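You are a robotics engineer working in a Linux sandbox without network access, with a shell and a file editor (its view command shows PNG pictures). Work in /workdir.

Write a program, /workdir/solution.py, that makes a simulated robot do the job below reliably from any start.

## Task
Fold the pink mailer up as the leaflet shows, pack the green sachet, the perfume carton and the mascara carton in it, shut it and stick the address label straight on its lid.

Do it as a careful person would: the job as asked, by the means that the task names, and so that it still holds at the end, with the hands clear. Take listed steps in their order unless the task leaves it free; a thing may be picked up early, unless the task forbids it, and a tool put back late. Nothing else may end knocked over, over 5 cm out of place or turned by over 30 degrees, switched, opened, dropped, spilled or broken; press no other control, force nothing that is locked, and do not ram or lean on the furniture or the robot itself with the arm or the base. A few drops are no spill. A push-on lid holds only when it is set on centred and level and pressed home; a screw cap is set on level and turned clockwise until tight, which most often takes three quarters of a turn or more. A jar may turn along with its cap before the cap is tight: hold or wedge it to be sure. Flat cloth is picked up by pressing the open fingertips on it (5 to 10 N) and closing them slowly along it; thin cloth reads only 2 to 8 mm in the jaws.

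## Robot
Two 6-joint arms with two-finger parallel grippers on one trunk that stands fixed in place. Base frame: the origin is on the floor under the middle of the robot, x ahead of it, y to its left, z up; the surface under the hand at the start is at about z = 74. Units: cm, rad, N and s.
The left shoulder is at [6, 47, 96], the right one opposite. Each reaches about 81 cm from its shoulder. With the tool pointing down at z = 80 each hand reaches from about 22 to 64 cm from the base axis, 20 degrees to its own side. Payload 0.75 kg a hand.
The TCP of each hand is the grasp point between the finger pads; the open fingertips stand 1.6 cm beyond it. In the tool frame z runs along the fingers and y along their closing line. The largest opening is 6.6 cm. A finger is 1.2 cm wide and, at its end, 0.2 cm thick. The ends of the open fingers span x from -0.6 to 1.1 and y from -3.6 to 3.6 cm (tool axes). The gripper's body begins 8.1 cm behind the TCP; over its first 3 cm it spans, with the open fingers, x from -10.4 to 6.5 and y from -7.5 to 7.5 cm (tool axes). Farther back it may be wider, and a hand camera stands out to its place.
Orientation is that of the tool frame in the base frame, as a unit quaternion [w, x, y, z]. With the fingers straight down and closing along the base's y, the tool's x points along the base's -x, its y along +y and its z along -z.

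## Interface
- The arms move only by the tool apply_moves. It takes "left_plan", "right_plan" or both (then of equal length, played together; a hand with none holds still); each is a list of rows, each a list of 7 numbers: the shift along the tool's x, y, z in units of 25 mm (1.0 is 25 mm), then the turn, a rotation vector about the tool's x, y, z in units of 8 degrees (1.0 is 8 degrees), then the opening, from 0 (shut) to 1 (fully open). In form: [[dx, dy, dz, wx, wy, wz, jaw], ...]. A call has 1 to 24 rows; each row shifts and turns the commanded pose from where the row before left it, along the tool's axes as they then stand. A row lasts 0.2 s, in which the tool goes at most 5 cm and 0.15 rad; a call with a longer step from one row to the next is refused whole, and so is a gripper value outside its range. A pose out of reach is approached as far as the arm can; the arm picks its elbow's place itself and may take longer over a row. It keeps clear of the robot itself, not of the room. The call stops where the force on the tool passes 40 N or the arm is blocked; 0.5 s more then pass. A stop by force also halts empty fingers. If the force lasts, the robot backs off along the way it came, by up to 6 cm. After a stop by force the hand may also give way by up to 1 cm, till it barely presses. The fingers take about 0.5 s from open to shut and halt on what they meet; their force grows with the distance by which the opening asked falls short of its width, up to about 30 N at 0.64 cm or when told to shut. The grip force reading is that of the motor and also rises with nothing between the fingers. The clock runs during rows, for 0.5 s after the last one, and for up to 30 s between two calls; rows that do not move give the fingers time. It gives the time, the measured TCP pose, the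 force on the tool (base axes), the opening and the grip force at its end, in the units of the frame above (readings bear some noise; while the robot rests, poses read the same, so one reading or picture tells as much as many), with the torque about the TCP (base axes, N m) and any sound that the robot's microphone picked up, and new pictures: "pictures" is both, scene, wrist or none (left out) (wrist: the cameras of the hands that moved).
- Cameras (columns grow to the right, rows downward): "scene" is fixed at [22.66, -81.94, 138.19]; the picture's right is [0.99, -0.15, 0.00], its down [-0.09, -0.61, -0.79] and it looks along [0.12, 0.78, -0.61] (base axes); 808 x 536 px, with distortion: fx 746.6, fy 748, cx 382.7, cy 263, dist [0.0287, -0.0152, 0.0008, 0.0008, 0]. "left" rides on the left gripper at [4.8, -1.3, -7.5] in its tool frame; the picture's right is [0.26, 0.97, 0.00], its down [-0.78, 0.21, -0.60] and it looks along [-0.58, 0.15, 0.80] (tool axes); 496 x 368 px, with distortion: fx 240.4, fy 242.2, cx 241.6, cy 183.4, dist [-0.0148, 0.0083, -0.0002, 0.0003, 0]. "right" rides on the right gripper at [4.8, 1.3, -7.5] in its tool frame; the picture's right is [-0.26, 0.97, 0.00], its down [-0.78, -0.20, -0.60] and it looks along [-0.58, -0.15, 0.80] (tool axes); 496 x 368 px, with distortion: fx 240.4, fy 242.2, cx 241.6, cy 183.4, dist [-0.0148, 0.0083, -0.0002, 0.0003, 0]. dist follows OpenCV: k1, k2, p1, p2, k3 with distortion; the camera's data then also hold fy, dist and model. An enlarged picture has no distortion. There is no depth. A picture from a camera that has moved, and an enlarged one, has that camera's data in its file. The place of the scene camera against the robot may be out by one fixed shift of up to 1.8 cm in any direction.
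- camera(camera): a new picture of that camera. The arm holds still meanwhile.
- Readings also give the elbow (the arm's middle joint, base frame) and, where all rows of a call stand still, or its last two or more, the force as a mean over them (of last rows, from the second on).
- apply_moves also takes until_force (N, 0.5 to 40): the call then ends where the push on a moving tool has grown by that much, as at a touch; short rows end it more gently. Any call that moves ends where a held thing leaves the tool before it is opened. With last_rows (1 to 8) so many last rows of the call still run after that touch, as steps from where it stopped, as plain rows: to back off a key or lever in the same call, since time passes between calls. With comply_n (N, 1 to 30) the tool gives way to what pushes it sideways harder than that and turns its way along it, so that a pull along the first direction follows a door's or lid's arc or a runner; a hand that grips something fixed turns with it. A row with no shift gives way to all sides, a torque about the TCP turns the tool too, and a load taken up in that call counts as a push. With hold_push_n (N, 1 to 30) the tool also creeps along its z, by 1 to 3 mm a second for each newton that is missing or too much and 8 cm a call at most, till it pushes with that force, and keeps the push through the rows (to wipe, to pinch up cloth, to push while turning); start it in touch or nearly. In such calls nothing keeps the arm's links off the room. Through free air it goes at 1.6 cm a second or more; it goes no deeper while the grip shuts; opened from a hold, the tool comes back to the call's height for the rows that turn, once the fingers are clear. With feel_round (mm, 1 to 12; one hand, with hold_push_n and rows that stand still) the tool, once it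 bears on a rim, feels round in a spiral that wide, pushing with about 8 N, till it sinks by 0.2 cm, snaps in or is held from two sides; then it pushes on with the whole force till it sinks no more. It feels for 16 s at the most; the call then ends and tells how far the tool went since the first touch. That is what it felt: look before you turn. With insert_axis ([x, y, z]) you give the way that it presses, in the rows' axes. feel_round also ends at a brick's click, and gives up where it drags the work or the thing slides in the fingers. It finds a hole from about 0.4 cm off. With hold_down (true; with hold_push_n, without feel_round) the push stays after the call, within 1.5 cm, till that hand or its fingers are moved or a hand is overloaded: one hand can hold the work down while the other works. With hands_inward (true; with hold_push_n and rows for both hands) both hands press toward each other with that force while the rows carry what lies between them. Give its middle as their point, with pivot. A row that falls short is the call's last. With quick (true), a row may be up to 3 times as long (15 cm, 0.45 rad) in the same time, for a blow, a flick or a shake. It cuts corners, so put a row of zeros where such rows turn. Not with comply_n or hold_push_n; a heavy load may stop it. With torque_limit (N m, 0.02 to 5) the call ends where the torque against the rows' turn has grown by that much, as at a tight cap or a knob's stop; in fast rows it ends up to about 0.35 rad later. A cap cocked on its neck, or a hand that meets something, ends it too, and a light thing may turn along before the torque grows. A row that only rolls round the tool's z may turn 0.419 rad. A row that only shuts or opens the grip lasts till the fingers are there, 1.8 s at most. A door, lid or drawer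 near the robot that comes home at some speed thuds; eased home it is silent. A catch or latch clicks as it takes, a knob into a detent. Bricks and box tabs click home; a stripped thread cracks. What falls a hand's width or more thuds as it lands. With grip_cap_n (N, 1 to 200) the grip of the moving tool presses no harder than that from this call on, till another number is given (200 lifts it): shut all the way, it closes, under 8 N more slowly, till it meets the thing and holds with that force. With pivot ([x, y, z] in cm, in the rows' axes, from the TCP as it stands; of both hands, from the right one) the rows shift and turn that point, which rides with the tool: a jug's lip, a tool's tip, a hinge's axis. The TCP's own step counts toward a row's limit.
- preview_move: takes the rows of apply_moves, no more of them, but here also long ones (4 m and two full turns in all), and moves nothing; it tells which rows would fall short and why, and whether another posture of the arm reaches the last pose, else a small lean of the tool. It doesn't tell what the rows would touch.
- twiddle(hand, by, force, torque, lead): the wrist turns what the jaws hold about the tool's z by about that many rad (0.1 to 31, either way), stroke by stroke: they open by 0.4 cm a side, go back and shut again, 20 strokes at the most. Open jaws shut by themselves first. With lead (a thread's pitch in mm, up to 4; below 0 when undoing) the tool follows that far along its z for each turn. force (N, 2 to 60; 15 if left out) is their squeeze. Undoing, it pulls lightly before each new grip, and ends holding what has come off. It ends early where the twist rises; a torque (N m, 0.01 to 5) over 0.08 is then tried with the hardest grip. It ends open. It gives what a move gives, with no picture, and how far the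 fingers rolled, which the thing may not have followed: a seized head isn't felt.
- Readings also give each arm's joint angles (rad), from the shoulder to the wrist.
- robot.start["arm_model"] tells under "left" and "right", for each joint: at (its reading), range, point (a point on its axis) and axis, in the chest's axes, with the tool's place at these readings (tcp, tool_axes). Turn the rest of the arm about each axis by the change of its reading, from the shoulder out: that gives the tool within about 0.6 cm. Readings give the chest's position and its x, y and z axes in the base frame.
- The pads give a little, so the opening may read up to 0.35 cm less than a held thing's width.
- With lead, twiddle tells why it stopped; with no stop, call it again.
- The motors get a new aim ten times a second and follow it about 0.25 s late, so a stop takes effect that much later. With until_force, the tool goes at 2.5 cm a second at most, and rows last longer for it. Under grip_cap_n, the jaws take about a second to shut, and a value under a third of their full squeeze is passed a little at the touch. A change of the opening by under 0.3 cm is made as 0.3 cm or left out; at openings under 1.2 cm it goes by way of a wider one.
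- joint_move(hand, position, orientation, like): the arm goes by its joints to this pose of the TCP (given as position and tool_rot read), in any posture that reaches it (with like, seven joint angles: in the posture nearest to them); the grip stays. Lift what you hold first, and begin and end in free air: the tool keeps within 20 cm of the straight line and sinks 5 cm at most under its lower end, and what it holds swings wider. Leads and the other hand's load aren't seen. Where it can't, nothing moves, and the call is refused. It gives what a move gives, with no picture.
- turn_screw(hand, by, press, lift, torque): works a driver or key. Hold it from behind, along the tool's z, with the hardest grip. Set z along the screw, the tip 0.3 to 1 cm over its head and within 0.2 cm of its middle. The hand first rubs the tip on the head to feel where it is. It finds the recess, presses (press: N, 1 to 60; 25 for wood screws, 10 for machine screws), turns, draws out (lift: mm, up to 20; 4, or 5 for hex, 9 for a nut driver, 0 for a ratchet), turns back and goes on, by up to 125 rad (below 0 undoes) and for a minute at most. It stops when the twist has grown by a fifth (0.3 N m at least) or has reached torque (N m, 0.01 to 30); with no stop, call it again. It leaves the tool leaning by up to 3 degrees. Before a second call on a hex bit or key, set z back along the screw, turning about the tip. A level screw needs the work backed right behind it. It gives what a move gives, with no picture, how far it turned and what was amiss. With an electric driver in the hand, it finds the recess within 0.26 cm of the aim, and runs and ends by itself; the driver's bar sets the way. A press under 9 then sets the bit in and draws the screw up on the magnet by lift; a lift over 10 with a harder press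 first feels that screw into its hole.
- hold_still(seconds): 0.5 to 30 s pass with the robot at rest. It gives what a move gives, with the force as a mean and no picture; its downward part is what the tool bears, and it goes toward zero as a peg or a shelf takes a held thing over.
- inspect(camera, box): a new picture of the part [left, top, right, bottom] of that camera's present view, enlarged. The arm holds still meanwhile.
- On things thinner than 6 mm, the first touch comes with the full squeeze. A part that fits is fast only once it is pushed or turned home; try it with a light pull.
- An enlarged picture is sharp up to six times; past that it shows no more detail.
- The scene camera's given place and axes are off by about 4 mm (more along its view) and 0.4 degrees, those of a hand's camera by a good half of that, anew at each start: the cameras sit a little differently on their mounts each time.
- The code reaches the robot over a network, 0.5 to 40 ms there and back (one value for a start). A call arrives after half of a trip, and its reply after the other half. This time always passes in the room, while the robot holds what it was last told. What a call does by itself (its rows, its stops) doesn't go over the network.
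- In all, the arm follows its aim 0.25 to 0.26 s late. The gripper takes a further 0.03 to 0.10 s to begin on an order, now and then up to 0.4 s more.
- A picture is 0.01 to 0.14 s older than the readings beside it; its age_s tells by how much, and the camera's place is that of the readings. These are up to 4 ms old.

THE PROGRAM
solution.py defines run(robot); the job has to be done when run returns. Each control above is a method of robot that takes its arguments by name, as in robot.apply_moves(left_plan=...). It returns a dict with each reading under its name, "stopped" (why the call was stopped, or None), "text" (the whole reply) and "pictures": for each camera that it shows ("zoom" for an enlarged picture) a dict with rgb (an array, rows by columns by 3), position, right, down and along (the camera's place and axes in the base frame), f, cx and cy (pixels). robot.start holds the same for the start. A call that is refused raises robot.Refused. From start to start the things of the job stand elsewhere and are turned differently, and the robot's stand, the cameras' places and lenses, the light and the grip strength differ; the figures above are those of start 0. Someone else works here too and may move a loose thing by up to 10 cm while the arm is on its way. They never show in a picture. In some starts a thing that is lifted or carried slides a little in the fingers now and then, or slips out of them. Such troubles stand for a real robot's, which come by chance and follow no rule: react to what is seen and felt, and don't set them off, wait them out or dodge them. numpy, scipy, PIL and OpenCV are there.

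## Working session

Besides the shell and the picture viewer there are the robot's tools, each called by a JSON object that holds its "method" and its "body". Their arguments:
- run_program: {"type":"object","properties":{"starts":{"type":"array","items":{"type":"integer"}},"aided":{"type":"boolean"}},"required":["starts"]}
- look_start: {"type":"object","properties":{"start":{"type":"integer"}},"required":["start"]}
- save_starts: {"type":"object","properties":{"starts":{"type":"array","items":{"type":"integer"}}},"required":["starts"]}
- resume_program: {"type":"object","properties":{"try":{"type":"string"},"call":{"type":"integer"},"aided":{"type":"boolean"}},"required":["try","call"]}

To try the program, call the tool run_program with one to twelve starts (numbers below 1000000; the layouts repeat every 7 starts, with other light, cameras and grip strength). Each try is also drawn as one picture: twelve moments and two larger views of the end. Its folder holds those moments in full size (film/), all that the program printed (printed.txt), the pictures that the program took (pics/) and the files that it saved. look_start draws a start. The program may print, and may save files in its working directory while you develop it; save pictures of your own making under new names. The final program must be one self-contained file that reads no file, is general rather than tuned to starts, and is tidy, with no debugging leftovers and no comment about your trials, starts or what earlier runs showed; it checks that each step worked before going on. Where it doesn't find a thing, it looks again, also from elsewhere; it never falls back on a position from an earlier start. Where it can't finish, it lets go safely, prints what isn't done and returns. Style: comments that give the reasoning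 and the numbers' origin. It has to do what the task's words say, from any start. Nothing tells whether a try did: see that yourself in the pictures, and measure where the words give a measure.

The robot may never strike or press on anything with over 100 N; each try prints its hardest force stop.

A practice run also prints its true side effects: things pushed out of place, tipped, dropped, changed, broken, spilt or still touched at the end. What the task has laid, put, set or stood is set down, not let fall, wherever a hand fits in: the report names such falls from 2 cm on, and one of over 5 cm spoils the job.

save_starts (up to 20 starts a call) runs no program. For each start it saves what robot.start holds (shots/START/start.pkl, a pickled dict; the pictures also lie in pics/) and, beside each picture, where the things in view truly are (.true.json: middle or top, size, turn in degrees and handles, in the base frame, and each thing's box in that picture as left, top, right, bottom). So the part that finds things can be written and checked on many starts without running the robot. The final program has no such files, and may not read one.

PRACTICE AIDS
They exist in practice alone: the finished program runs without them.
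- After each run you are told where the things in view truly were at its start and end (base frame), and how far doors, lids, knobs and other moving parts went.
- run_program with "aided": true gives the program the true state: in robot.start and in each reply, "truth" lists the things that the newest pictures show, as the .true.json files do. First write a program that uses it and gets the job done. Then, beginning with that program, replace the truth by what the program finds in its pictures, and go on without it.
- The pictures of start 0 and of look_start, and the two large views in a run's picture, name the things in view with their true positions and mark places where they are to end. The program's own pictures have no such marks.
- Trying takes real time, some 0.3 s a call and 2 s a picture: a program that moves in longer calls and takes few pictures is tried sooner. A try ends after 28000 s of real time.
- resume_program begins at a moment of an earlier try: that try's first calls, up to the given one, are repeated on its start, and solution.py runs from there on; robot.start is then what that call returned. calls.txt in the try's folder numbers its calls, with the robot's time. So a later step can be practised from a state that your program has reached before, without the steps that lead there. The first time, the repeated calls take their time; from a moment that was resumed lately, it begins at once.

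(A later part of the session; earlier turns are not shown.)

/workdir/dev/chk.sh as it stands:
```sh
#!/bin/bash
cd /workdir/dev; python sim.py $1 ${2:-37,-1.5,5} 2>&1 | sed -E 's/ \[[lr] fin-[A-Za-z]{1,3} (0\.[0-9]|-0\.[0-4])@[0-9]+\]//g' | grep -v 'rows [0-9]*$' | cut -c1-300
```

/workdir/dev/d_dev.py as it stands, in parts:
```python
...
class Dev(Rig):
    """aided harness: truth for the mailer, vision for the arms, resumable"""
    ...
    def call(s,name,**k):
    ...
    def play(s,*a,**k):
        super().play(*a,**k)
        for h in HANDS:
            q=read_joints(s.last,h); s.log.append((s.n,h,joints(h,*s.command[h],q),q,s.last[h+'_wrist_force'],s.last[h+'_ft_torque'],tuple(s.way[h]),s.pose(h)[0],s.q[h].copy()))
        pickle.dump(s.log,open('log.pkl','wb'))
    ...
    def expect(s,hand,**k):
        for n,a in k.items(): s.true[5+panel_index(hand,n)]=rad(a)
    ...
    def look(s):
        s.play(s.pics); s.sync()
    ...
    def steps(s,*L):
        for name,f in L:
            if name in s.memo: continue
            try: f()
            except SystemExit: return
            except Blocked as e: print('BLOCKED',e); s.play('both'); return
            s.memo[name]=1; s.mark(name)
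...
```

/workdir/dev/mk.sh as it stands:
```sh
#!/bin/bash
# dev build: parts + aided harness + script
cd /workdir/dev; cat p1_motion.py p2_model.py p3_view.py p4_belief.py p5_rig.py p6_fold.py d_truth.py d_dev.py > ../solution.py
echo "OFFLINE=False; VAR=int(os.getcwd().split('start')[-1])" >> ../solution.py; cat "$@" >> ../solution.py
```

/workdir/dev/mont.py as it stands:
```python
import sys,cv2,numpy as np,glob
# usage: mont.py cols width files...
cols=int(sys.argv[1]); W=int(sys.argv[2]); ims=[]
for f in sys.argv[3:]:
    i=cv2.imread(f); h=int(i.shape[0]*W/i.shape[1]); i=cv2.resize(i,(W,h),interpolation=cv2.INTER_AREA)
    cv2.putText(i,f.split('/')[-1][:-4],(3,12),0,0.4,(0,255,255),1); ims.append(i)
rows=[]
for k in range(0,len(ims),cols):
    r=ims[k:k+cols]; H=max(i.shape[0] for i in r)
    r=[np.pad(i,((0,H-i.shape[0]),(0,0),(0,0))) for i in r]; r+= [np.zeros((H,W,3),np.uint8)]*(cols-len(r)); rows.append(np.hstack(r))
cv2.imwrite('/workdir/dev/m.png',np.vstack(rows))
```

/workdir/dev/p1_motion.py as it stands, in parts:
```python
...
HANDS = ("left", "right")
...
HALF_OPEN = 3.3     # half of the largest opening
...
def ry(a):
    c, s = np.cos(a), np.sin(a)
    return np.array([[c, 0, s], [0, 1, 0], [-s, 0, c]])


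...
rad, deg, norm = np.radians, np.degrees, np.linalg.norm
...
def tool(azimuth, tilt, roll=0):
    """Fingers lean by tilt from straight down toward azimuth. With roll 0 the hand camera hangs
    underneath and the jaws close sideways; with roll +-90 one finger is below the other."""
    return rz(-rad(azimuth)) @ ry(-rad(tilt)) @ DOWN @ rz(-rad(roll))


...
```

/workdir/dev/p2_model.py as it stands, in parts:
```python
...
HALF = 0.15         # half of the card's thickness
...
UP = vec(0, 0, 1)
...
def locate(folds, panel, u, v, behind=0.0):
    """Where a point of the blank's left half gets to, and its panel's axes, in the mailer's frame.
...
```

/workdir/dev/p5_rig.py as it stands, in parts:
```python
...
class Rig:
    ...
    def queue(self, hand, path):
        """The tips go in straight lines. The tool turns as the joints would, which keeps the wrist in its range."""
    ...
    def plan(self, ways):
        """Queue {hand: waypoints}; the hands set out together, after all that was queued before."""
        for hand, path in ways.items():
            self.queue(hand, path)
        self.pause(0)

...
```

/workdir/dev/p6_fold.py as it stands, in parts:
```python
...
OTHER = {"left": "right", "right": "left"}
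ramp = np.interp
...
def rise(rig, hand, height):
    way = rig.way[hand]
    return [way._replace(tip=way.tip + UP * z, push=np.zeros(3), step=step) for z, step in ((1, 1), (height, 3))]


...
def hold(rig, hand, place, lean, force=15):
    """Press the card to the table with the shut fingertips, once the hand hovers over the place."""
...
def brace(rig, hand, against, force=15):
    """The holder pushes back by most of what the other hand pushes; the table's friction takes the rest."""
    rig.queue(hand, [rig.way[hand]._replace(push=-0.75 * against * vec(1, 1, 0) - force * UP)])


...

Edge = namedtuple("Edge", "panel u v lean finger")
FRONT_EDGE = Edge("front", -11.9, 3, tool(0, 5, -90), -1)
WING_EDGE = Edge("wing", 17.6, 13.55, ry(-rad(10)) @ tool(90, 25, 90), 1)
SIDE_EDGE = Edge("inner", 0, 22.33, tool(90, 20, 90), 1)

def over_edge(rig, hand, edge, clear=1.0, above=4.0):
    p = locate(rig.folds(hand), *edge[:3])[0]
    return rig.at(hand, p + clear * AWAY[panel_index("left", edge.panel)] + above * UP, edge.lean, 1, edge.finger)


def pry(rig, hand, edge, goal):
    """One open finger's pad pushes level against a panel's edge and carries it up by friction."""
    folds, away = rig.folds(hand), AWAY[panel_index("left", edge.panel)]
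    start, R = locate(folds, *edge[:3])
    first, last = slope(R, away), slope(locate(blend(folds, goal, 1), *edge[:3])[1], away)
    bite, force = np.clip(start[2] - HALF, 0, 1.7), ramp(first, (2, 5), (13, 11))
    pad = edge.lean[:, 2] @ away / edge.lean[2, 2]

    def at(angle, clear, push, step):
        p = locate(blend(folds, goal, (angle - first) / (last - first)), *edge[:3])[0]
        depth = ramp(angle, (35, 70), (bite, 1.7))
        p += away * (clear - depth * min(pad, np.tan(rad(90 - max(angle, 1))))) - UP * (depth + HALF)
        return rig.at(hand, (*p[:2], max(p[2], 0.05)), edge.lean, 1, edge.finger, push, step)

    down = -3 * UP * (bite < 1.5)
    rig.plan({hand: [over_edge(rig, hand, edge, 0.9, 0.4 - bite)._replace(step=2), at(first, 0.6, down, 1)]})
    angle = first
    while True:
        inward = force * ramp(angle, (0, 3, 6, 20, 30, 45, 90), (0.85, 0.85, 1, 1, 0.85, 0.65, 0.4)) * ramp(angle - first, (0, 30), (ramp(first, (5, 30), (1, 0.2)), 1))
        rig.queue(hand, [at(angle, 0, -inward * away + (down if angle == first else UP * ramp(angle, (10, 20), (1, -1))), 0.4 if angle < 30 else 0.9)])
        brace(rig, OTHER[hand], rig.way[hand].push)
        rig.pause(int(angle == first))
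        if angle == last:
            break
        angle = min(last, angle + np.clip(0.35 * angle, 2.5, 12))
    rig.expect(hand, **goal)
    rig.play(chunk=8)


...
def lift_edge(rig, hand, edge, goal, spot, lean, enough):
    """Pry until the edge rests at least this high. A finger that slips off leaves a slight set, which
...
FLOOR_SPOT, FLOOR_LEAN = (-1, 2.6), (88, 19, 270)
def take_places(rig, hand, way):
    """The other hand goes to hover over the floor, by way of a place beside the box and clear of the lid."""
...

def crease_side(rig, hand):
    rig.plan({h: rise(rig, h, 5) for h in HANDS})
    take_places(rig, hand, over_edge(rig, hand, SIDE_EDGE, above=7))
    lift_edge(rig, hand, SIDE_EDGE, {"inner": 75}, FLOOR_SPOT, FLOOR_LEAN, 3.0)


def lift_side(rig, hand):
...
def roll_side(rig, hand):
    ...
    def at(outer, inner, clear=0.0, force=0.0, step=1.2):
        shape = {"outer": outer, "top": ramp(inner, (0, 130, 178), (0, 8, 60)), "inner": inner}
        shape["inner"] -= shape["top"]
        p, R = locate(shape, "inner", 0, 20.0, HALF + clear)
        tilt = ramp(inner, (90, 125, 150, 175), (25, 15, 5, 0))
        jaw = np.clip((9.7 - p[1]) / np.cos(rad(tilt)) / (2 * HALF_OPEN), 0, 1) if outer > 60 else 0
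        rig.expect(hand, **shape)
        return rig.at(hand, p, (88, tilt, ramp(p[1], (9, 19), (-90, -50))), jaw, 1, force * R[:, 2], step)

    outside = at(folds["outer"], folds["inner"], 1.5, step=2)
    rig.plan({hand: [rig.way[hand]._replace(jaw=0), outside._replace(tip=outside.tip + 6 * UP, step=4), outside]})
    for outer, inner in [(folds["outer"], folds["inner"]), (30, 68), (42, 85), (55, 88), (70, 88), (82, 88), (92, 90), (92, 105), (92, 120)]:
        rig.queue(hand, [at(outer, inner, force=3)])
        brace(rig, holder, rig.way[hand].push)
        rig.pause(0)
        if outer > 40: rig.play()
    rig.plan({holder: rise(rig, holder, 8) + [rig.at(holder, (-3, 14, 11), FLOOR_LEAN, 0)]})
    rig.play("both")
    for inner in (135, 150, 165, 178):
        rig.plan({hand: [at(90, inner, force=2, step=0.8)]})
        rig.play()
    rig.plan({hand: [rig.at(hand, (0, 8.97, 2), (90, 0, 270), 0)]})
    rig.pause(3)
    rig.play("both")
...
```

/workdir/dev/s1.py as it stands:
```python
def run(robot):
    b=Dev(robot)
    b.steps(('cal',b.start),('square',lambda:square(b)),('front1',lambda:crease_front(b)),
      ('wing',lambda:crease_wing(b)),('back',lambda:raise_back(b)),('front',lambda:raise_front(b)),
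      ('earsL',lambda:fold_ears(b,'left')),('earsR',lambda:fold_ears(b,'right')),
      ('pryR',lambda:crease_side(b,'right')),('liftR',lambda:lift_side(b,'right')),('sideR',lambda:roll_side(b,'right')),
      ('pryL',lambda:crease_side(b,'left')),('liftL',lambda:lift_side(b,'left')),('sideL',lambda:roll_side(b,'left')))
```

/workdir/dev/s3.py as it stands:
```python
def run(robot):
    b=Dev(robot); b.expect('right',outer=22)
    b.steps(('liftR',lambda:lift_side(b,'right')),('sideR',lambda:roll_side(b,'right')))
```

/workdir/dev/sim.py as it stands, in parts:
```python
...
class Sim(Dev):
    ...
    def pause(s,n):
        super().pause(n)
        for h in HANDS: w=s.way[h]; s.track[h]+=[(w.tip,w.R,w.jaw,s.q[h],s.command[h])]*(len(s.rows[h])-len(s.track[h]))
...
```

{"method": "resume_program", "body": {"try": "033_start1", "call": 91, "aided": true}}

```text
start 1: the program ran to its end; ended at 231 s after 16 calls; force stops 0; side effects: none; picture: runs/035_start1/film.png
truly, at the start (base frame, cm): pink mailer middle [35.0, -4.4, 74.1], turned -60.0 degrees; green sachet middle [48.2, -32.6, 78.4], turned -91.0 degrees; pink mailer inside top [35.4, -4.2, 74.3], turned -60.0 degrees; perfume carton middle [40.7, -32.4, 77.2], turned -89.0 degrees; mascara carton middle [33.2, -32.3, 77.2], turned -83.0 degrees; address label middle [39.2, 38.8, 81.5], turned -110.0 degrees; sample block middle [40.2, -32.4, 75.2], turned -91.0 degrees; pink mailer left outer wall middle [28.8, 6.4, 74.1], turned to -0.0 degrees (shut 90.0, open 0.0); pink mailer right inner wall middle [44.7, -21.3, 74.1], turned to 0.0 degrees (shut 90.0, open 0.0); pink mailer left back ear middle [36.9, 9.9, 74.1], turned to 0.0 degrees (shut 90.0, open 0.0); pink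 mailer right wall top middle [43.0, -18.3, 74.1], turned to 0.0 degrees (shut 90.0, open 0.0); pink mailer back wall middle [42.7, 0.0, 74.1], turned to -0.0 degrees (shut 90.0, open 0.0); pink mailer right front ear middle [33.2, -18.7, 74.1], turned to -0.0 degrees (shut 90.0, open 0.0); pink mailer left wall top middle [27.1, 9.5, 74.1], turned to 0.0 degrees (shut 90.0, open 0.0); pink mailer right outer wall middle [41.3, -15.3, 74.1], turned to -0.0 degrees (shut 90.0, open 0.0); pink mailer left front ear middle [21.8, 1.3, 74.1], turned to -0.0 degrees (shut 90.0, open 0.0)
truly, at the end (base frame, cm): pink mailer middle [38.9, -7.4, 74.2], turned -86.0 degrees; green sachet middle [48.2, -32.6, 78.4], turned -91.0 degrees; pink mailer inside top [39.3, -7.3, 74.3], turned -86.0 degrees; perfume carton middle [40.7, -32.4, 77.2], turned -89.0 degrees; mascara carton middle [33.2, -32.3, 77.2], turned -83.0 degrees; address label middle [39.2, 38.8, 81.5], turned -110.0 degrees; pink mailer front wall middle [32.5, -7.8, 77.2], turned to 76.7 degrees (shut 90.0, open 0.0); pink mailer lid middle [48.5, -6.7, 85.2], turned to 0.0 degrees (shut 90.0, open 0.0); pink mailer back wall middle [45.6, -6.9, 77.1], turned to 70.1 degrees (shut 90.0, open 0.0); pink mailer right inner wall middle [39.7, -19.0, 82.1], turned to 59.3 degrees (shut 90.0, open 0.0); pink mailer right front ear middle [35.6, -16.8, 77.7], turned to 85.8 degrees (shut 90.0, open 0.0); pink mailer right back ear middle [43.8, -15.7, 77.8], turned to 97.2 degrees (shut 90.0, open 0.0); pink mailer left inner wall middle [37.5, 12.0, 74.2], turned to -0.0 degrees (shut 90.0, open 0.0); pink mailer left front ear middle [34.3, 1.3, 77.7], turned to 89.2 degrees (shut 90.0, open 0.0); pink mailer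 left back ear middle [42.5, 1.9, 77.8], turned to 90.8 degrees (shut 90.0, open 0.0); pink mailer right outer wall middle [39.7, -18.7, 76.6], turned to 51.1 degrees (shut 90.0, open 0.0)
truly, parts that move: pink mailer left outer wall turns from 90 (shut) to 0 (open) degrees: -0 at the start, -0 to -0 on the way, 0 at the end; pink mailer right inner wall turns from 90 (shut) to 0 (open) degrees: 0 at the start, 0 to 111.8 on the way, 59.3 at the end; pink mailer left back ear turns from 90 (shut) to 0 (open) degrees: 0 at the start, 0 to 91.3 on the way, 90.8 at the end; pink mailer right wall top turns from 90 (shut) to 0 (open) degrees: 0 at the start, -0.4 to 36.1 on the way, 36.1 at the end; pink mailer back wall turns from 90 (shut) to 0 (open) degrees: -0 at the start, -0 to 81.5 on the way, 70.1 at the end; pink mailer right front ear turns from 90 (shut) to 0 (open) degrees: -0 at the start, -0 to 94.4 on the way, 85.8 at the end; pink mailer left wall top turns from 90 (shut) to 0 (open) degrees: 0 at the start, 0 to 0.4 on the way, 0.4 at the end; pink mailer right outer wall turns from 90 (shut) to 0 (open) degrees: -0 at the start, -0 to 91.3 on the way, 51.1 at the end
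resume 0.09 liftR
92 206.3 F=77 B=66 Lfe=90 Lbe=91 Lw?3 Ro?22 Ri=44 Rfe=91 Rbe=92 | 38.8 0.4 0.5
93 212.1 l -1.3 2.7 0.3 F 0 2 20 w0.0; r 0.1 18.1 6.0 F -3 3 2 w0.0; Ro=13 Rt=3 Ri=62 | 38.8 0.3 0.5
94 214.0 l -1.3 2.7 0.2 F -2 4 18 w0.0; r -0.1 12.4 7.8 F -4 5 1 w0.0; Ro=47 Rt=7 Ri=75 | 38.8 0.3 0.5
95 215.2 l -1.3 2.7 0.2 F -2 2 19 w0.0; r -0.1 10.6 8.1 F -3 5 2 w0.0; Ro=58 Ri=79 | 38.8 0.3 0.6
96 216.7 l -1.3 2.7 0.2 F -1 1 20 w0.0; r -0.1 9.1 7.7 F -5 6 4 w1.5; Ro=70 Rt=8 Ri=84 | 38.8 0.3 0.6
97 217.4 l -1.3 2.7 0.3 F 1 -0 20 w0.0; r -0.1 7.9 7.6 F -7 6 10 w3.3; Ro=71 Rt=12 Ri=98 Rbe=110 | 38.8 0.3 0.6
98 218.3 l -1.4 2.7 0.2 F 2 -3 18 w0.0; r -0.0 6.4 7.9 F -7 5 19 w4.7; B=71 Ro=79 Rbe=129 | 38.8 0.3 0.6
99 219.0 l -1.4 2.7 0.2 F -2 -0 17 w0.0; r -0.0 6.1 7.8 F -8 4 22 w4.7; B=72 Ro=81 Rbe=134 | 38.8 0.3 0.6
100 220.3 l -1.3 2.7 0.3 F -1 0 17 w0.0; r -0.0 6.1 7.4 F -8 3 23 w3.9; B=74 Ro=84 Rbe=142 | 38.8 0.3 0.6
101 222.6 l -3.3 13.8 11.1 F 5 -5 -2 w0.0; F=77 B=75 Lfe=90 Lbe?91 Lw?3 Ro=85 Rt=12 Ri=98 Rfe=91 Rbe=144 | 38.8 0.3 0.7
102 223.8 r 0.0 6.2 7.0 F -7 1 22 w3.1; B=77 Ro=86 Rbe=149 | 38.8 0.3 0.7
103 225.1 r 0.0 6.2 6.9 F -7 -0 23 w2.6; B=78 Ro=88 Rbe=152 | 38.8 0.3 0.6
104 226.3 r 0.1 6.4 6.7 F -8 0 24 w1.8; B=80 Ro=89 Rbe=157 | 38.8 0.3 0.7
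105 227.5 r 0.0 6.6 6.6 F -9 1 25 w1.1; B=82 Ro=91 Rfe=94 Rbe=162 | 38.8 0.3 0.5
106 229.1 r 0.4 8.1 2.6 F 1 -3 4 w0.0; F=77 B=74 Lfe=89 Lbe?91 Lw?3 Ro=89 Rt=36 Ri=112 Rfe=89 Rbe=165 | 39.0 -1.7 2.7
107 231.4 r -0.0 8.9 9.8 F -1 -1 -4 w4.0; F=77 B=70 Lfe=89 Lbe=91 Lw?3 Ro=51 Rt?36 Ri=59 Rfe=86 Rbe=97 | 38.9 -7.4 4.1
== mark sideR call 107 t 231.4
```

```bash
cd /workdir/dev; python - <<'E'
s=open('p6_fold.py').read()
s=s.replace('''        jaw = np.clip((9.7 - p[1]) / np.cos(rad(tilt)) / (2 * HALF_OPEN), 0, 1) if outer > 60 else 0
''','''        behind = locate(shape, "outer", 0, 15.64, HALF)[0][1] + ramp(outer, (80, 92), (2, 0.5))
        jaw = np.clip((behind - p[1]) / np.cos(rad(tilt)) / (2 * HALF_OPEN), 0, 1) if outer > 35 else 0
''')
open('p6_fold.py','w').write(s)
E
./mk.sh s3.py;  ./chk.sh s1.py | sed -n '/earsR/,/sideR/p'
```

```text
== earsR t 122
== pryR t 137
== liftR t 145
roll_side:344 rows 4 [r cube-Lid 0.7@0] [r cube-Rw 0.7@0]
roll_side:348 rows 7 [r cube-Lid 0.7@0] [r cube-Rw 0.7@0]
== sideR t 165
```

{"method": "resume_program", "body": {"try": "033_start1", "call": 91, "aided": true}}

```text
start 1: the program ran to its end; ended at 231 s after 16 calls; force stops 0; side effects: swap box right inner is still touched; picture: runs/036_start1/film.png
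truly, at the start (base frame, cm): pink mailer middle [35.0, -4.4, 74.1], turned -60.0 degrees; green sachet middle [48.2, -32.6, 78.4], turned -91.0 degrees; pink mailer inside top [35.4, -4.2, 74.3], turned -60.0 degrees; perfume carton middle [40.7, -32.4, 77.2], turned -89.0 degrees; mascara carton middle [33.2, -32.3, 77.2], turned -83.0 degrees; address label middle [39.2, 38.8, 81.5], turned -110.0 degrees; sample block middle [40.2, -32.4, 75.2], turned -91.0 degrees; pink mailer left outer wall middle [28.8, 6.4, 74.1], turned to -0.0 degrees (shut 90.0, open 0.0); pink mailer right inner wall middle [44.7, -21.3, 74.1], turned to 0.0 degrees (shut 90.0, open 0.0); pink mailer left back ear middle [36.9, 9.9, 74.1], turned to 0.0 degrees (shut 90.0, open 0.0); pink mailer right wall top middle [43.0, -18.3, 74.1], turned to 0.0 degrees (shut 90.0, open 0.0); pink mailer back wall middle [42.7, 0.0, 74.1], turned to -0.0 degrees (shut 90.0, open 0.0); pink mailer right front ear middle [33.2, -18.7, 74.1], turned to -0.0 degrees (shut 90.0, open 0.0); pink mailer left wall top middle [27.1, 9.5, 74.1], turned to 0.0 degrees (shut 90.0, open 0.0); pink mailer right outer wall middle [41.3, -15.3, 74.1], turned to -0.0 degrees (shut 90.0, open 0.0); pink mailer left front ear middle [21.8, 1.3, 74.1], turned to -0.0 degrees (shut 90.0, open 0.0)
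truly, at the end (base frame, cm): pink mailer middle [38.4, 1.9, 74.1], turned -90.0 degrees; green sachet middle [48.2, -32.6, 78.4], turned -91.0 degrees; pink mailer inside top [38.8, 1.9, 74.3], turned -90.0 degrees; perfume carton middle [40.7, -32.4, 77.2], turned -89.0 degrees; mascara carton middle [33.2, -32.3, 77.2], turned -83.0 degrees; address label middle [39.2, 38.8, 81.5], turned -110.0 degrees; pink mailer right inner wall middle [38.3, -8.2, 82.1], turned to 80.1 degrees (shut 90.0, open 0.0); pink mailer right wall top middle [38.3, -10.6, 80.0], turned to 3.8 degrees (shut 90.0, open 0.0); pink mailer right outer wall middle [38.3, -9.0, 76.9], turned to 60.9 degrees (shut 90.0, open 0.0); pink mailer right front ear middle [34.5, -7.0, 77.6], turned to 90.4 degrees (shut 90.0, open 0.0); pink mailer right back ear middle [42.9, -7.2, 77.9], turned to 88.0 degrees (shut 90.0, open 0.0); pink mailer left front ear middle [34.6, 11.0, 77.6], turned to 89.5 degrees (shut 90.0, open 0.0); pink mailer right lid wing middle [48.7, -8.7, 85.0], turned to 0.1 degrees (shut 90.0, open 0.0); pink mailer left back ear middle [43.0, 10.8, 77.9], turned to 91.1 degrees (shut 90.0, open 0.0); pink mailer left outer wall middle [38.5, 14.4, 74.2], turned to 0.5 degrees (shut 90.0, open 0.0); pink mailer left wall top middle [38.5, 17.9, 74.2], turned to 1.2 degrees (shut 90.0, open 0.0)
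truly, parts that move: pink mailer left outer wall turns from 90 (shut) to 0 (open) degrees: -0 at the start, -0 to 0.5 on the way, 0.5 at the end; pink mailer right inner wall turns from 90 (shut) to 0 (open) degrees: 0 at the start, 0 to 124.2 on the way, 80.1 at the end; pink mailer left back ear turns from 90 (shut) to 0 (open) degrees: 0 at the start, 0 to 91.3 on the way, 91.1 at the end; pink mailer right wall top turns from 90 (shut) to 0 (open) degrees: 0 at the start, -2.3 to 10.3 on the way, 3.8 at the end; pink mailer back wall turns from 90 (shut) to 0 (open) degrees: -0 at the start, -0 to 66.7 on the way, 66.5 at the end; pink mailer right front ear turns from 90 (shut) to 0 (open) degrees: -0 at the start, -0 to 93.7 on the way, 90.4 at the end; pink mailer left wall top turns from 90 (shut) to 0 (open) degrees: 0 at the start, 0 to 1.2 on the way, 1.2 at the end; pink mailer right outer wall turns from 90 (shut) to 0 (open) degrees: -0 at the start, -0 to 91.1 on the way, 60.9 at the end
resume 0.09 liftR
92 206.3 F=77 B=66 Lfe=90 Lbe=91 Lw?3 Ro?22 Ri=44 Rfe=91 Rbe=92 | 38.8 0.4 0.5
93 212.1 l -1.3 2.7 0.3 F 0 2 20 w0.0; r 0.1 18.1 6.0 F -3 3 2 w0.0; Ro=13 Rt=3 Ri=62 | 38.8 0.3 0.5
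94 213.8 l -1.3 2.7 0.2 F -2 4 18 w0.0; r -0.5 14.1 7.1 F -3 4 2 w4.1; Ro=43 Rt=7 Ri=80 | 38.8 0.4 0.5
95 214.7 l -1.3 2.7 0.2 F 1 2 19 w0.0; r -0.3 12.9 7.0 F -3 5 2 w5.1; Ro=52 Rt=8 Ri=84 | 38.8 0.3 0.5
96 215.8 l -1.3 2.7 0.3 F 1 -0 20 w0.0; r -0.0 11.2 6.9 F -3 3 2 w5.8; Ro=64 Ri=86 | 38.8 0.3 0.6
97 216.7 l -1.3 2.7 0.3 F 1 -1 19 w0.0; r 0.0 9.7 6.3 F -4 4 2 w6.1; Ro=74 Ri=88 | 38.8 0.3 0.6
98 217.6 l -1.3 2.7 0.3 F 1 -2 21 w0.0; r -0.0 7.9 5.8 F -5 5 2 w4.9; Ro=83 Rt=10 Ri=92 | 38.8 0.3 0.6
99 218.8 l -1.3 2.7 0.3 F -3 1 18 w0.0; r 0.0 7.9 5.2 F -4 5 4 w4.6; Ro=86 Ri=101 | 38.8 0.3 0.6
100 220.1 l -1.3 2.7 0.3 F -1 2 18 w0.0; r 0.1 7.6 5.2 F -3 2 8 w4.3; Ro=89 Rt=6 Ri=105 Rbe=98 | 38.8 0.3 0.6
101 222.4 l -3.1 13.9 11.4 F 6 -5 -1 w0.0; F=77 B=66 Lfe=90 Lbe=91 Lw?3 Ro=89 Rt=6 Ri=106 Rfe=91 Rbe=97 | 38.8 0.3 0.7
102 223.6 r 0.1 7.6 5.2 F -4 1 9 w4.2; Rt=3 Ri=110 | 38.8 0.3 0.7
103 224.9 r 0.2 7.5 5.3 F -5 -0 11 w4.0; Ro=91 Rt=-2 Ri=115 Rfe=94 Rbe=98 | 38.8 0.3 0.6
104 226.1 r 0.2 7.7 5.2 F -4 -1 16 w3.8; Ro=90 Ri=120 Rfe=91 Rbe=92 | 38.8 0.3 0.7
105 226.8 r 0.2 7.8 5.1 F -5 1 15 w3.5; Ri=124 Rbe=89 | 38.8 0.3 0.7
106 228.3 r 0.5 7.7 4.6 F -8 6 25 w3.1; F=77 B=66 Lfe=90 Lbe=91 Lw?3 Ro=90 Rt=10 Ri=121 Rfe=91 Rbe=91 | 39.0 0.6 1.0
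107 230.7 r -0.1 8.9 9.6 F -0 -0 -3 w4.0; F?77 B?66 Lfe=90 Lbe=91 Lw?3 Ro=61 Rt=4 Ri=80 Rfe=90 Rbe=88 | 38.4 1.9 -0.5
== mark sideR call 107 t 230.7
```

```bash
cd /workdir/dev
python - <<'E'
s=open('p6_fold.py').read()
s=s.replace('''Edge = namedtuple("Edge", "panel u v lean finger")
FRONT_EDGE = Edge("front", -11.9, 3, tool(0, 5, -90), -1)
WING_EDGE = Edge("wing", 17.6, 13.55, ry(-rad(10)) @ tool(90, 25, 90), 1)
SIDE_EDGE = Edge("inner", 0, 22.33, tool(90, 20, 90), 1)''','''Edge = namedtuple("Edge", "panel u v lean finger force")
FRONT_EDGE = Edge("front", -11.9, 3, tool(0, 5, -90), -1, 13)
WING_EDGE = Edge("wing", 17.6, 13.55, ry(-rad(10)) @ tool(90, 25, 90), 1, 13)
SIDE_EDGE = Edge("inner", 0, 22.33, tool(90, 20, 90), 1, 6)''')
s=s.replace("ramp(first, (2, 5), (13, 11))","edge.force * ramp(first, (2, 5), (1, 0.85))")
i=s.index('def crease_side')
s=s[:i]+'''def straighten(rig, hand):
    holder, lean = OTHER[hand], (90, 19, 270)
    rig.plan({h: rise(rig, h, 5) for h in HANDS})
    take_places(rig, hand, rig.at(hand, (-9, 9, 10), lean, 0))
    rig.plan({holder: [rig.at(holder, (*FLOOR_SPOT, 3), FLOOR_LEAN, 0)]})
    hold(rig, holder, FLOOR_SPOT, FLOOR_LEAN)

    def front(angle, step):
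        return rig.at(hand, locate({"front": angle}, "front", -10.3, 7, 0.8)[0], lean, 0, step=step)

    def back(angle, v, step):
        return rig.at(hand, locate({"back": angle, "lid": 0, "wing": 0}, "wing", 18, v, 0.8)[0], lean, 0, step=step)

    rig.plan({hand: [front(60, 3), front(95, 1)]})
    rig.play("both")
    rig.call("hold_still", seconds=3)
    rig.plan({hand: [front(70, 0.7), rig.at(hand, (-8, 12, 10), lean, 0), rig.at(hand, (-2, 17, 12), lean, 0), back(52, 16.5, 4), back(52, 12, 3), back(93, 12, 1.5)]})
    rig.play("both")
    rig.call("hold_still", seconds=3)
    rig.plan({hand: [back(72, 12, 0.7), back(68, 17, 3)]})
    rig.look()


def crease_side(rig, hand):
    rig.plan({h: rise(rig, h, 5) for h in HANDS})
    take_places(rig, hand, over_edge(rig, hand, SIDE_EDGE, above=7))
    lift_edge(rig, hand, SIDE_EDGE, {"outer": 80}, FLOOR_SPOT, FLOOR_LEAN, 6.0)


def roll_side(rig, hand):
    holder = OTHER[hand]
    folds = rig.folds(hand)

    def at(outer, over, clear=0.0, force=0.0, step=1.2):
        top = ramp(over, (0, 16, 105, 125, 180), (0, 9, 95, 100, 90))
        shape = {"outer": outer, "top": top, "inner": over - top}
        p, R = locate(shape, "inner", 0, 19.6, HALF)
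        edge = locate(shape, "inner", 0, 22.33, HALF)[0]
        if edge[1] > p[1]:
            p = edge - 2.7 * UP
        tilt = ramp(over, (90, 125, 150, 175), (25, 15, 5, 0))
        behind = locate(shape, "outer", 0, 15.64, HALF)[0][1] + 0.5
        jaw = np.clip((behind - p[1]) / np.cos(rad(tilt)) / (2 * HALF_OPEN), 0, 1) if over > 30 else 0
        rig.expect(hand, **shape)
        return rig.at(hand, p + (0, clear, 0), (88, tilt, ramp(p[1], (9, 19), (-90, -50))), jaw, 1, force * R[:, 2], step)

    outside = at(folds["outer"], folds["top"] + folds["inner"], 1.5, step=2)
    rig.plan({hand: [rig.way[hand]._replace(jaw=0), outside._replace(tip=outside.tip + 5 * UP, step=4), outside]})
    hold(rig, holder, FLOOR_SPOT, FLOOR_LEAN)
    for outer, over, force in [(a, 5, 2) for a in np.linspace(folds["outer"], 88, 5)] + [(91, 20, 6), (91, 40, 6), (91, 60, 5), (91, 80, 5), (91, 100, 5), (91, 120, 6)]:
        rig.queue(hand, [at(outer, over, force=force)])
        brace(rig, holder, rig.way[hand].push)
        rig.pause(0)
        if outer > 60: rig.play()
    rig.plan({holder: rise(rig, holder, 8) + [rig.at(holder, (-3, 14, 11), FLOOR_LEAN, 0)]})
    rig.play("both")
    for over in (135, 150, 165, 178):
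        rig.plan({hand: [at(90, over, force=3, step=0.8)]})
        rig.play()
    rig.plan({hand: [rig.at(hand, (0, 8.97, 2), (90, 0, 270), 0)]})
    rig.pause(3)
    rig.play("both")
    rig.plan({hand: [rig.at(hand, (0, 8.97, 2), (90, 0, 270), 0.6)]})
    rig.pause(2)
    rig.plan({hand: rise(rig, hand, 8)})
    rig.look()
'''
open('p6_fold.py','w').write(s)
s=open('s1.py').read()
i=s.index("('pryR'")
s=s[:i]+"""('straight',lambda:straighten(b,'right')),('pryR',lambda:crease_side(b,'right')),('sideR',lambda:roll_side(b,'right')),
      ('pryL',lambda:crease_side(b,'left')),('sideL',lambda:roll_side(b,'left')))
"""
open('s1.py','w').write(s)
E
cat > s3.py <<'E'
def run(robot):
    b=Dev(robot)
    b.steps(('straight',lambda:straighten(b,'right')),('pryR',lambda:crease_side(b,'right')),('sideR',lambda:roll_side(b,'right')))
E
./mk.sh s3.py;  ./chk.sh s1.py | sed -n '/earsR/,/sideR/p'
```

```text
== earsR t 122
straighten:304 rows 21 [r rail-Flap 0.3@16]
straighten:307 rows 9 [r fin-Rw -0.6@2]
== straight t 137
== pryR t 160
roll_side:348 rows 4 [r cube-Lid 0.7@0] [r cube-Rw 0.7@0]
roll_side:352 rows 7 [r cube-Lid 0.7@0] [r cube-Rw 0.7@0]
== sideR t 184
```

{"method": "resume_program", "body": {"try": "031_start1", "call": 78, "aided": true}}

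```text
start 1: the program ran to its end; ended at 253 s after 35 calls; force stops 0; side effects: none; picture: runs/037_start1/film.png
truly, at the start (base frame, cm): pink mailer middle [35.0, -4.4, 74.1], turned -60.0 degrees; green sachet middle [48.2, -32.6, 78.4], turned -91.0 degrees; pink mailer inside top [35.4, -4.2, 74.3], turned -60.0 degrees; perfume carton middle [40.7, -32.4, 77.2], turned -89.0 degrees; mascara carton middle [33.2, -32.3, 77.2], turned -83.0 degrees; address label middle [39.2, 38.8, 81.5], turned -110.0 degrees; sample block middle [40.2, -32.4, 75.2], turned -91.0 degrees; pink mailer left outer wall middle [28.8, 6.4, 74.1], turned to -0.0 degrees (shut 90.0, open 0.0); pink mailer right inner wall middle [44.7, -21.3, 74.1], turned to 0.0 degrees (shut 90.0, open 0.0); pink mailer left back ear middle [36.9, 9.9, 74.1], turned to 0.0 degrees (shut 90.0, open 0.0); pink mailer right wall top middle [43.0, -18.3, 74.1], turned to 0.0 degrees (shut 90.0, open 0.0); pink mailer back wall middle [42.7, 0.0, 74.1], turned to -0.0 degrees (shut 90.0, open 0.0); pink mailer right front ear middle [33.2, -18.7, 74.1], turned to -0.0 degrees (shut 90.0, open 0.0); pink mailer left wall top middle [27.1, 9.5, 74.1], turned to 0.0 degrees (shut 90.0, open 0.0); pink mailer right outer wall middle [41.3, -15.3, 74.1], turned to -0.0 degrees (shut 90.0, open 0.0); pink mailer left front ear middle [21.8, 1.3, 74.1], turned to -0.0 degrees (shut 90.0, open 0.0)
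truly, at the end (base frame, cm): pink mailer middle [38.6, 0.5, 74.1], turned -89.0 degrees; green sachet middle [48.2, -32.6, 78.4], turned -91.0 degrees; pink mailer inside top [39.0, 0.5, 74.3], turned -89.0 degrees; perfume carton middle [40.7, -32.4, 77.2], turned -89.0 degrees; mascara carton middle [33.2, -32.3, 77.2], turned -83.0 degrees; address label middle [39.2, 38.8, 81.5], turned -110.0 degrees; pink mailer right lid wing middle [46.0, -9.9, 85.9], turned to 1.4 degrees (shut 90.0, open 0.0); pink mailer right front ear middle [35.3, -8.4, 77.3], turned to 90.8 degrees (shut 90.0, open 0.0); pink mailer right back ear middle [42.3, -8.3, 77.5], turned to 92.5 degrees (shut 90.0, open 0.0); pink mailer left front ear middle [35.1, 9.5, 77.3], turned to 89.7 degrees (shut 90.0, open 0.0); pink mailer left lid wing middle [45.7, 11.1, 85.9], turned to 2.8 degrees (shut 90.0, open 0.0); pink mailer lid middle [45.9, 0.6, 85.8], turned to 1.2 degrees (shut 90.0, open 0.0); pink mailer right outer wall middle [38.7, -12.0, 74.2], turned to 0.6 degrees (shut 90.0, open 0.0); pink mailer left back ear middle [42.1, 9.5, 77.5], turned to 91.2 degrees (shut 90.0, open 0.0); pink mailer left wall top middle [38.4, 16.5, 74.2], turned to 0.5 degrees (shut 90.0, open 0.0); pink mailer left outer wall middle [38.4, 13.0, 74.1], turned to 0.0 degrees (shut 90.0, open 0.0)
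truly, parts that move: pink mailer left outer wall turns from 90 (shut) to 0 (open) degrees: -0 at the start, -0 to -0 on the way, 0 at the end; pink mailer right inner wall turns from 90 (shut) to 0 (open) degrees: 0 at the start, -1.2 to 14.3 on the way, -1.1 at the end; pink mailer left back ear turns from 90 (shut) to 0 (open) degrees: 0 at the start, 0 to 91.3 on the way, 91.2 at the end; pink mailer right wall top turns from 90 (shut) to 0 (open) degrees: 0 at the start, -0.4 to 15.1 on the way, -0 at the end; pink mailer back wall turns from 90 (shut) to 0 (open) degrees: -0 at the start, -0 to 92.4 on the way, 81.1 at the end; pink mailer right front ear turns from 90 (shut) to 0 (open) degrees: -0 at the start, -0 to 98 on the way, 90.8 at the end; pink mailer left wall top turns from 90 (shut) to 0 (open) degrees: 0 at the start, 0 to 0.5 on the way, 0.5 at the end; pink mailer right outer wall turns from 90 (shut) to 0 (open) degrees: -0 at the start, -0 to 13.2 on the way, 0.6 at the end
 F=86 B=82 Lfe=90 Lbe=91 Lw?3 Rfe=91 Rbe?92 Rw?2 | 38.7 0.4 0.3
88 211.6 l -1.3 2.7 0.3 F -1 3 15 w0.0;  | 38.7 0.4 0.3
  touch left 0.30 -> 0.30
89 213.7 l -1.4 2.8 0.2 F 1 4 19 w0.0; r 0.0 19.3 1.6 F 2 5 -4 w6.6; Ro=2 | 38.7 0.4 0.3
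90 215.8 l -1.3 2.8 0.3 F -1 7 19 w0.0; r 0.1 18.7 4.2 F -1 7 -3 w6.6; Rt=12 Ri=12 | 38.8 0.4 0.5
91 218.1 l -1.3 2.8 0.3 F -0 6 19 w0.0; r 0.2 17.5 7.1 F 1 4 -3 w6.6; Ro=13 Rt=15 Ri=14 | 38.8 0.4 0.6
92 220.2 l -1.3 2.8 0.3 F -1 4 17 w0.0; r -0.5 12.7 10.9 F -6 4 -0 w6.6; Ro=1 Rt=-0 | 38.8 0.4 0.6
93 222.0 l -1.3 2.8 0.3 F -1 3 21 w0.0; r -0.5 7.7 12.2 F -6 6 0 w6.6;  | 38.8 0.4 0.7
94 225.1 l -1.4 2.8 2.0 F 3 -4 -4 w0.0; r 0.1 17.5 12.4 F -1 0 -4 w6.6; F=86 B=82 Lfe=90 Lbe=91 Lw?3 Ro?38 Rfe=91 Rbe=92 Rw=2 | 38.6 0.3 0.8
95 226.0 l -1.3 2.9 2.9 F 4 -4 -4 w0.0; r -0.0 17.5 13.2 F -0 -0 -3 w6.6; F=86 B=82 Lfe=90 Lbe=91 Lw=3 Ro?38 Rfe=91 Rbe=92 Rw=2 | 38.6 0.5 0.6
== mark pryR call 95 t 226.0
96 231.8 l -1.3 2.6 1.0 F 1 -2 2 w0.0; r 0.1 21.2 5.2 F 1 -1 3 w0.0; Ro=1 | 38.6 0.5 0.6
97 232.9 l -1.4 2.8 0.3 F -5 6 16 w0.0;  | 38.6 0.5 0.6
  touch left 0.30 -> 0.30
98 235.0 l -1.4 2.8 0.3 F -1 3 22 w0.0; r -0.2 14.4 9.6 F -2 1 -2 w0.0; Ri?2 | 38.6 0.5 0.6
99 236.2 l -1.4 2.8 0.3 F -3 3 21 w0.0; r -0.2 11.8 10.3 F -4 5 2 w0.0;  | 38.6 0.5 0.6
100 237.3 l -1.4 2.8 0.3 F -2 4 21 w0.0; r -0.2 9.3 10.5 F -5 4 1 w0.0; Rt?3 | 38.6 0.5 0.6
101 238.2 l -1.4 2.8 0.3 F -1 6 20 w0.0; r -0.9 7.1 10.1 F -4 5 0 w0.0; Rt?13 Ri?7 | 38.6 0.5 0.6
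102 239.1 l -1.4 2.8 0.2 F -3 6 22 w0.0; r -0.9 7.7 8.5 F 1 -0 2 w3.4; Rt?32 | 38.6 0.5 0.6
103 240.0 l -1.4 2.8 0.2 F -4 6 21 w0.0; r -0.7 7.8 7.0 F -4 4 1 w4.4; Rt=-0 Ri?8 | 38.6 0.5 0.6
104 241.0 l -1.4 2.8 0.2 F -4 4 20 w0.0; r -0.7 7.8 5.5 F -5 5 1 w5.0;  | 38.6 0.5 0.6
105 241.9 l -1.4 2.8 0.2 F -2 -1 21 w0.0; r -0.1 8.4 4.1 F -5 5 1 w5.0; Ri?10 | 38.6 0.5 0.6
106 242.6 l -1.4 2.8 0.2 F -2 -1 21 w0.0; r -0.0 9.0 3.1 F -5 5 2 w4.4; Ri?21 | 38.6 0.5 0.6
107 244.9 l -3.3 13.9 11.2 F 4 -6 -2 w0.0; F=86 B=82 Lfe=90 Lbe?91 Lw=3 Rfe=91 Rbe=92 | 38.6 0.6 0.6
108 246.2 r 0.3 8.8 3.3 F -6 5 1 w3.8;  | 38.6 0.6 0.6
109 247.0 r 0.3 9.3 3.0 F -6 6 1 w3.1;  | 38.6 0.6 0.6
110 248.2 r 0.4 9.7 2.9 F -5 6 2 w2.3;  | 38.6 0.6 0.6
111 249.4 r 0.5 10.0 3.0 F -5 5 2 w1.6; Rfe=88 Rbe=85 | 38.6 0.6 0.6
112 251.0 r 0.5 8.6 2.9 F -4 5 9 w0.2; F=86 B=81 Lfe=90 Lbe?91 Lw=3 Rfe=98 Rbe=96 | 38.6 0.5 0.8
113 253.3 r 0.1 9.0 9.8 F -0 -0 -4 w4.0; F?86 B?81 Lfe=90 Lbe=91 Lw=3 Rfe=91 Rbe=92 | 38.6 0.5 0.6
== mark sideR call 113 t 253.3
```

```bash
cd /workdir/dev; cp p6_fold.py p6_topfirst.bak
python - <<'E'
s=open('p6_fold.py').read(); old=open('../runs/036_start1/solution.py').read()
i=s.index('def crease_side'); a=old.index('def crease_side'); b=old.index('    rig.look()\n',old.index('rig.plan({hand: rise(rig, hand, 8)})',a))+len('    rig.look()\n')
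t=old[a:b]
t=t.replace('''"inner", 0, 20.0, HALF + clear)''','''"inner", 0, ramp(inner, (100, 130), (20.0, 21.2)), HALF + clear)''')
t=t.replace("ramp(inner, (0, 130, 178), (0, 8, 60))","ramp(inner, (0, 145, 178), (0, 10, 70))")
t=t.replace("if outer > 40: rig.play()","if inner > 100: rig.play()")
s=s[:i]+t
s=s.replace("tool(90, 20, 90), 1, 6)","tool(90, 20, 90), 1, 12)")
open('p6_fold.py','w').write(s)
s=open('s1.py').read()
s=s.replace("('sideR'","('liftR',lambda:lift_side(b,'right')),('sideR'").replace("('sideL'","('liftL',lambda:lift_side(b,'left')),('sideL'")
open('s1.py','w').write(s)
E
cat > s3.py <<'E'
def run(robot):
    b=Dev(robot)
    b.steps(('pryR',lambda:crease_side(b,'right')),('liftR',lambda:lift_side(b,'right')),('sideR',lambda:roll_side(b,'right')))
E
./mk.sh s3.py;  ./chk.sh s1.py | sed -n '/earsR/,/sideR/p'; grep -n mark ../runs/037_start1/printed.txt; sed -n '1,9p' ../runs/037_start1/printed.txt | cut -c1-150
```

```text
== earsR t 122
straighten:304 rows 21 [r rail-Flap 0.3@16]
straighten:307 rows 9 [r fin-Rw -0.6@2]
== straight t 137
== pryR t 155
== liftR t 163
roll_side:364 rows 1 [r cube-Lid 0.7@0] [r cube-Rw 0.8@0]
roll_side:364 rows 1 [r cube-Lid 0.7@0] [r cube-Rw 0.7@0]
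roll_side:367 rows 4 [r cube-Lid 0.7@0] [r cube-Rw 0.7@0]
roll_side:371 rows 7 [r cube-Lid 0.7@0] [r cube-Rw 0.7@0]
== sideR t 181
8:== mark straight call 85 t 200.2
20:== mark pryR call 95 t 226.0
40:== mark sideR call 113 t 253.3
resume 0.12 earsR
79 182.7 l -1.2 2.5 0.9 F 1 0 2 w0.0; r -8.8 9.1 10.1 F -2 3 1 w0.0; F=77 B=66 Lfe=90 Lbe=91 Lw?3 Rfe=91 Rbe=92 | 38.8 0.2 0.1
80 183.8 l -1.3 2.7 0.3 F 2 0 14 w0.0;  | 38.8 0.2 0.1
  touch left 0.26 -> 0.27
81 185.7 l -1.4 2.8 0.2 F -0 0 19 w0.0; r -6.4 7.0 4.7 F -7 6 2 w0.0; F=92 B=66 Lfe=90 Lbe=91 Lw?3 Rfe=91 Rbe=92 | 38.8 0.2 0.2
83 194.1 r 6.0 12.3 12.4 F 9 -5 -1 w0.0; F=86 B=92 Lid=4 Lfe=90 Lbe=91 Lw?3 Rfe=91 Rbe=92 Rw=4 | 38.8 0.3 0.2
85 200.2 r 11.0 17.2 10.9 F 8 -4 -1 w0.0; F=86 B=82 Lfe=90 Lbe=91 Lw?3 Rfe=91 Rbe=92 Rw=2 | 38.8 0.3 0.2
== mark straight call 85 t 200.2
86 206.1 l -1.3 2.6 5.4 F -0 0 -3 w0.0; r -5.9 14.1 12.2 F -3 3 1 w4.2;  | 38.7 0.4 0.1
```

{"method": "resume_program", "body": {"try": "037_start1", "call": 85, "aided": true}}

```text
start 1: the program ran to its end; ended at 219 s after 7 calls; force stops 1, the hardest at 40 N; side effects: swap box is still touched; swap box right inner is still touched; picture: runs/038_start1/film.png
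truly, at the start (base frame, cm): pink mailer middle [35.0, -4.4, 74.1], turned -60.0 degrees; green sachet middle [48.2, -32.6, 78.4], turned -91.0 degrees; pink mailer inside top [35.4, -4.2, 74.3], turned -60.0 degrees; perfume carton middle [40.7, -32.4, 77.2], turned -89.0 degrees; mascara carton middle [33.2, -32.3, 77.2], turned -83.0 degrees; address label middle [39.2, 38.8, 81.5], turned -110.0 degrees; sample block middle [40.2, -32.4, 75.2], turned -91.0 degrees; pink mailer left outer wall middle [28.8, 6.4, 74.1], turned to -0.0 degrees (shut 90.0, open 0.0); pink mailer right inner wall middle [44.7, -21.3, 74.1], turned to 0.0 degrees (shut 90.0, open 0.0); pink mailer left back ear middle [36.9, 9.9, 74.1], turned to 0.0 degrees (shut 90.0, open 0.0); pink mailer right wall top middle [43.0, -18.3, 74.1], turned to 0.0 degrees (shut 90.0, open 0.0); pink mailer back wall middle [42.7, 0.0, 74.1], turned to -0.0 degrees (shut 90.0, open 0.0); pink mailer right front ear middle [33.2, -18.7, 74.1], turned to -0.0 degrees (shut 90.0, open 0.0); pink mailer left wall top middle [27.1, 9.5, 74.1], turned to 0.0 degrees (shut 90.0, open 0.0); pink mailer right outer wall middle [41.3, -15.3, 74.1], turned to -0.0 degrees (shut 90.0, open 0.0); pink mailer left front ear middle [21.8, 1.3, 74.1], turned to -0.0 degrees (shut 90.0, open 0.0)
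truly, at the end (base frame, cm): pink mailer middle [39.2, 0.8, 74.1], turned -87.0 degrees; green sachet middle [48.2, -32.6, 78.4], turned -91.0 degrees; pink mailer inside top [39.6, 0.8, 74.3], turned -87.0 degrees; perfume carton middle [40.7, -32.4, 77.2], turned -89.0 degrees; mascara carton middle [33.2, -32.3, 77.2], turned -83.0 degrees; address label middle [39.2, 38.8, 81.5], turned -110.0 degrees; pink mailer right inner wall middle [40.2, -17.3, 77.6], turned to 40.2 degrees (shut 90.0, open 0.0); pink mailer front wall middle [33.3, 0.4, 77.3], turned to 86.4 degrees (shut 90.0, open 0.0); pink mailer left front ear middle [35.3, 9.6, 77.3], turned to 89.6 degrees (shut 90.0, open 0.0); pink mailer right wall top middle [40.0, -15.1, 75.1], turned to 5.2 degrees (shut 90.0, open 0.0); pink mailer left back ear middle [42.3, 9.9, 77.5], turned to 91.2 degrees (shut 90.0, open 0.0); pink mailer right outer wall middle [39.8, -11.7, 74.6], turned to 7.7 degrees (shut 90.0, open 0.0); pink mailer back wall middle [45.3, 1.1, 77.3], turned to 81.0 degrees (shut 90.0, open 0.0); pink mailer left outer wall middle [38.5, 13.2, 74.2], turned to 0.2 degrees (shut 90.0, open 0.0); pink mailer right back ear middle [43.3, -7.9, 77.5], turned to 92.4 degrees (shut 90.0, open 0.0); pink mailer right front ear middle [36.3, -8.4, 77.3], turned to 90.6 degrees (shut 90.0, open 0.0)
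truly, parts that move: pink mailer left outer wall turns from 90 (shut) to 0 (open) degrees: -0 at the start, -0 to 0.2 on the way, 0.2 at the end; pink mailer right inner wall turns from 90 (shut) to 0 (open) degrees: 0 at the start, -0.1 to 40.3 on the way, 40.2 at the end; pink mailer left back ear turns from 90 (shut) to 0 (open) degrees: 0 at the start, 0 to 91.3 on the way, 91.2 at the end; pink mailer right wall top turns from 90 (shut) to 0 (open) degrees: 0 at the start, 0 to 13.4 on the way, 5.2 at the end; pink mailer back wall turns from 90 (shut) to 0 (open) degrees: -0 at the start, -0 to 92.4 on the way, 81 at the end; pink mailer right front ear turns from 90 (shut) to 0 (open) degrees: -0 at the start, -0 to 90.7 on the way, 90.6 at the end; pink mailer left wall top turns from 90 (shut) to 0 (open) degrees: 0 at the start, 0 to 0.5 on the way, 0.5 at the end; pink mailer right outer wall turns from 90 (shut) to 0 (open) degrees: -0 at the start, -0 to 7.7 on the way, 7.7 at the end
resume 0.09 straight
86 206.1 l -1.2 2.6 5.4 F 1 0 -3 w0.0; r -6.0 14.0 12.1 F -4 3 -0 w4.2; F=86 B=82 Lfe=90 Lbe=91 Lw=3 Rfe=91 Rbe=92 Rw=2 | 38.7 0.3 0.4
87 210.0 l -1.2 2.5 3.1 F 2 -1 2 w0.0; r -0.1 20.3 5.3 F 0 -1 3 w6.6; F=86 B=82 Lfe=90 Lbe=91 Lw?3 Rfe=91 Rbe?92 Rw?2 | 38.7 0.3 0.3
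88 211.6 l -1.4 2.8 0.3 F -1 3 15 w0.0;  | 38.7 0.3 0.3
  touch left 0.30 -> 0.30
89 213.7 l -1.4 2.7 0.3 F 1 9 19 w0.0; r -0.0 19.4 1.5 F -1 16 -5 w6.6; Ro=2 | 38.7 0.3 0.2
90 215.8 l -1.3 2.7 0.3 F 1 9 20 w0.0; r 0.1 18.5 4.3 F -4 15 1 w6.6; Ro=-0 Rt=13 Ri=17 | 38.8 0.3 0.5
  !! ['stopped in row 8 (right hand): the force on the tool passed its limit at 40 N (the readings are from after the stop); the commanded pose is now the measured one']
91 218.1 l -1.2 3.0 0.3 F -1 1 1 w0.0; r 1.4 16.0 5.8 F 6 -3 -4 w6.6; Ro=7 Rt=5 Ri=40 | 39.2 0.8 3.2
BLOCKED stopped in row 8 (right hand): the force on the tool passed its limit at 40 N (the readings are from after the stop); the commanded pose is now the measured one
92 218.8 F=86 B=81 Lfe=90 Lbe=91 Lw?3 Ro=8 Rt=5 Ri=40 Rfe=91 Rbe=92 Rw?2 | 39.2 0.8 3.2
```

```bash
cd /workdir; ls runs/038_start1/pics | tail -4; python - <<'E'
import pickle
d=pickle.load(open('runs/038_start1/pic092.pkl','rb')); print(d['text'][:1500])
E
python dev/mont.py 3 600 $(ls runs/038_start1/pics/*.png | tail -3)
```

```text
121_right.json
121_right.png
121_scene.json
121_scene.png
clock: 218.8
left_position: [37.68, 4.5, 75.97]
left_tool_rot: [0.158, 0.986, 0.043, -0.028]
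left_wrist_force: [1.0, -0.5, 0.8]
left_mean force: [-0.3, -0.11, 1.94]
left_ft_torque: [-0.08, -0.07, 0.02]
left_grip_width: 0.0
left_gripper_force: 18.6
left_joint angles: [0.84, 0.766, 0.0, 1.473, 0.372, 0.723, -2.475]
left_elbow: [22.8, 28.29, 113.5]
right_position: [40.61, -16.53, 81.39]
right_tool_rot: [-0.011, -0.001, 0.984, 0.176]
right_wrist_force: [6.8, 4.1, -3.2]
right_mean force: [6.15, 3.72, -3.04]
right_ft_torque: [-0.03, 0.05, 0.0]
right_grip_width: 6.59
right_gripper_force: 0.5
right_joint angles: [0.592, 0.492, 0.0, 1.787, 0.464, 0.733, 0.262]
right_elbow: [22.1, -36.19, 119.58]
left joints allow a turn about the tool's z of: [0.524, -5.411]
right joints allow a turn about the tool's z of: [2.793, -3.316]
chest position: [-0.0, -0.0, 95.99]
chest axes: [[1.0, 0.0, 0.0001], [0.0, 1.0, 0.0], [-0.0001, 0.0, 1.0]]
stops so far: 1, the hardest at 40 N
```

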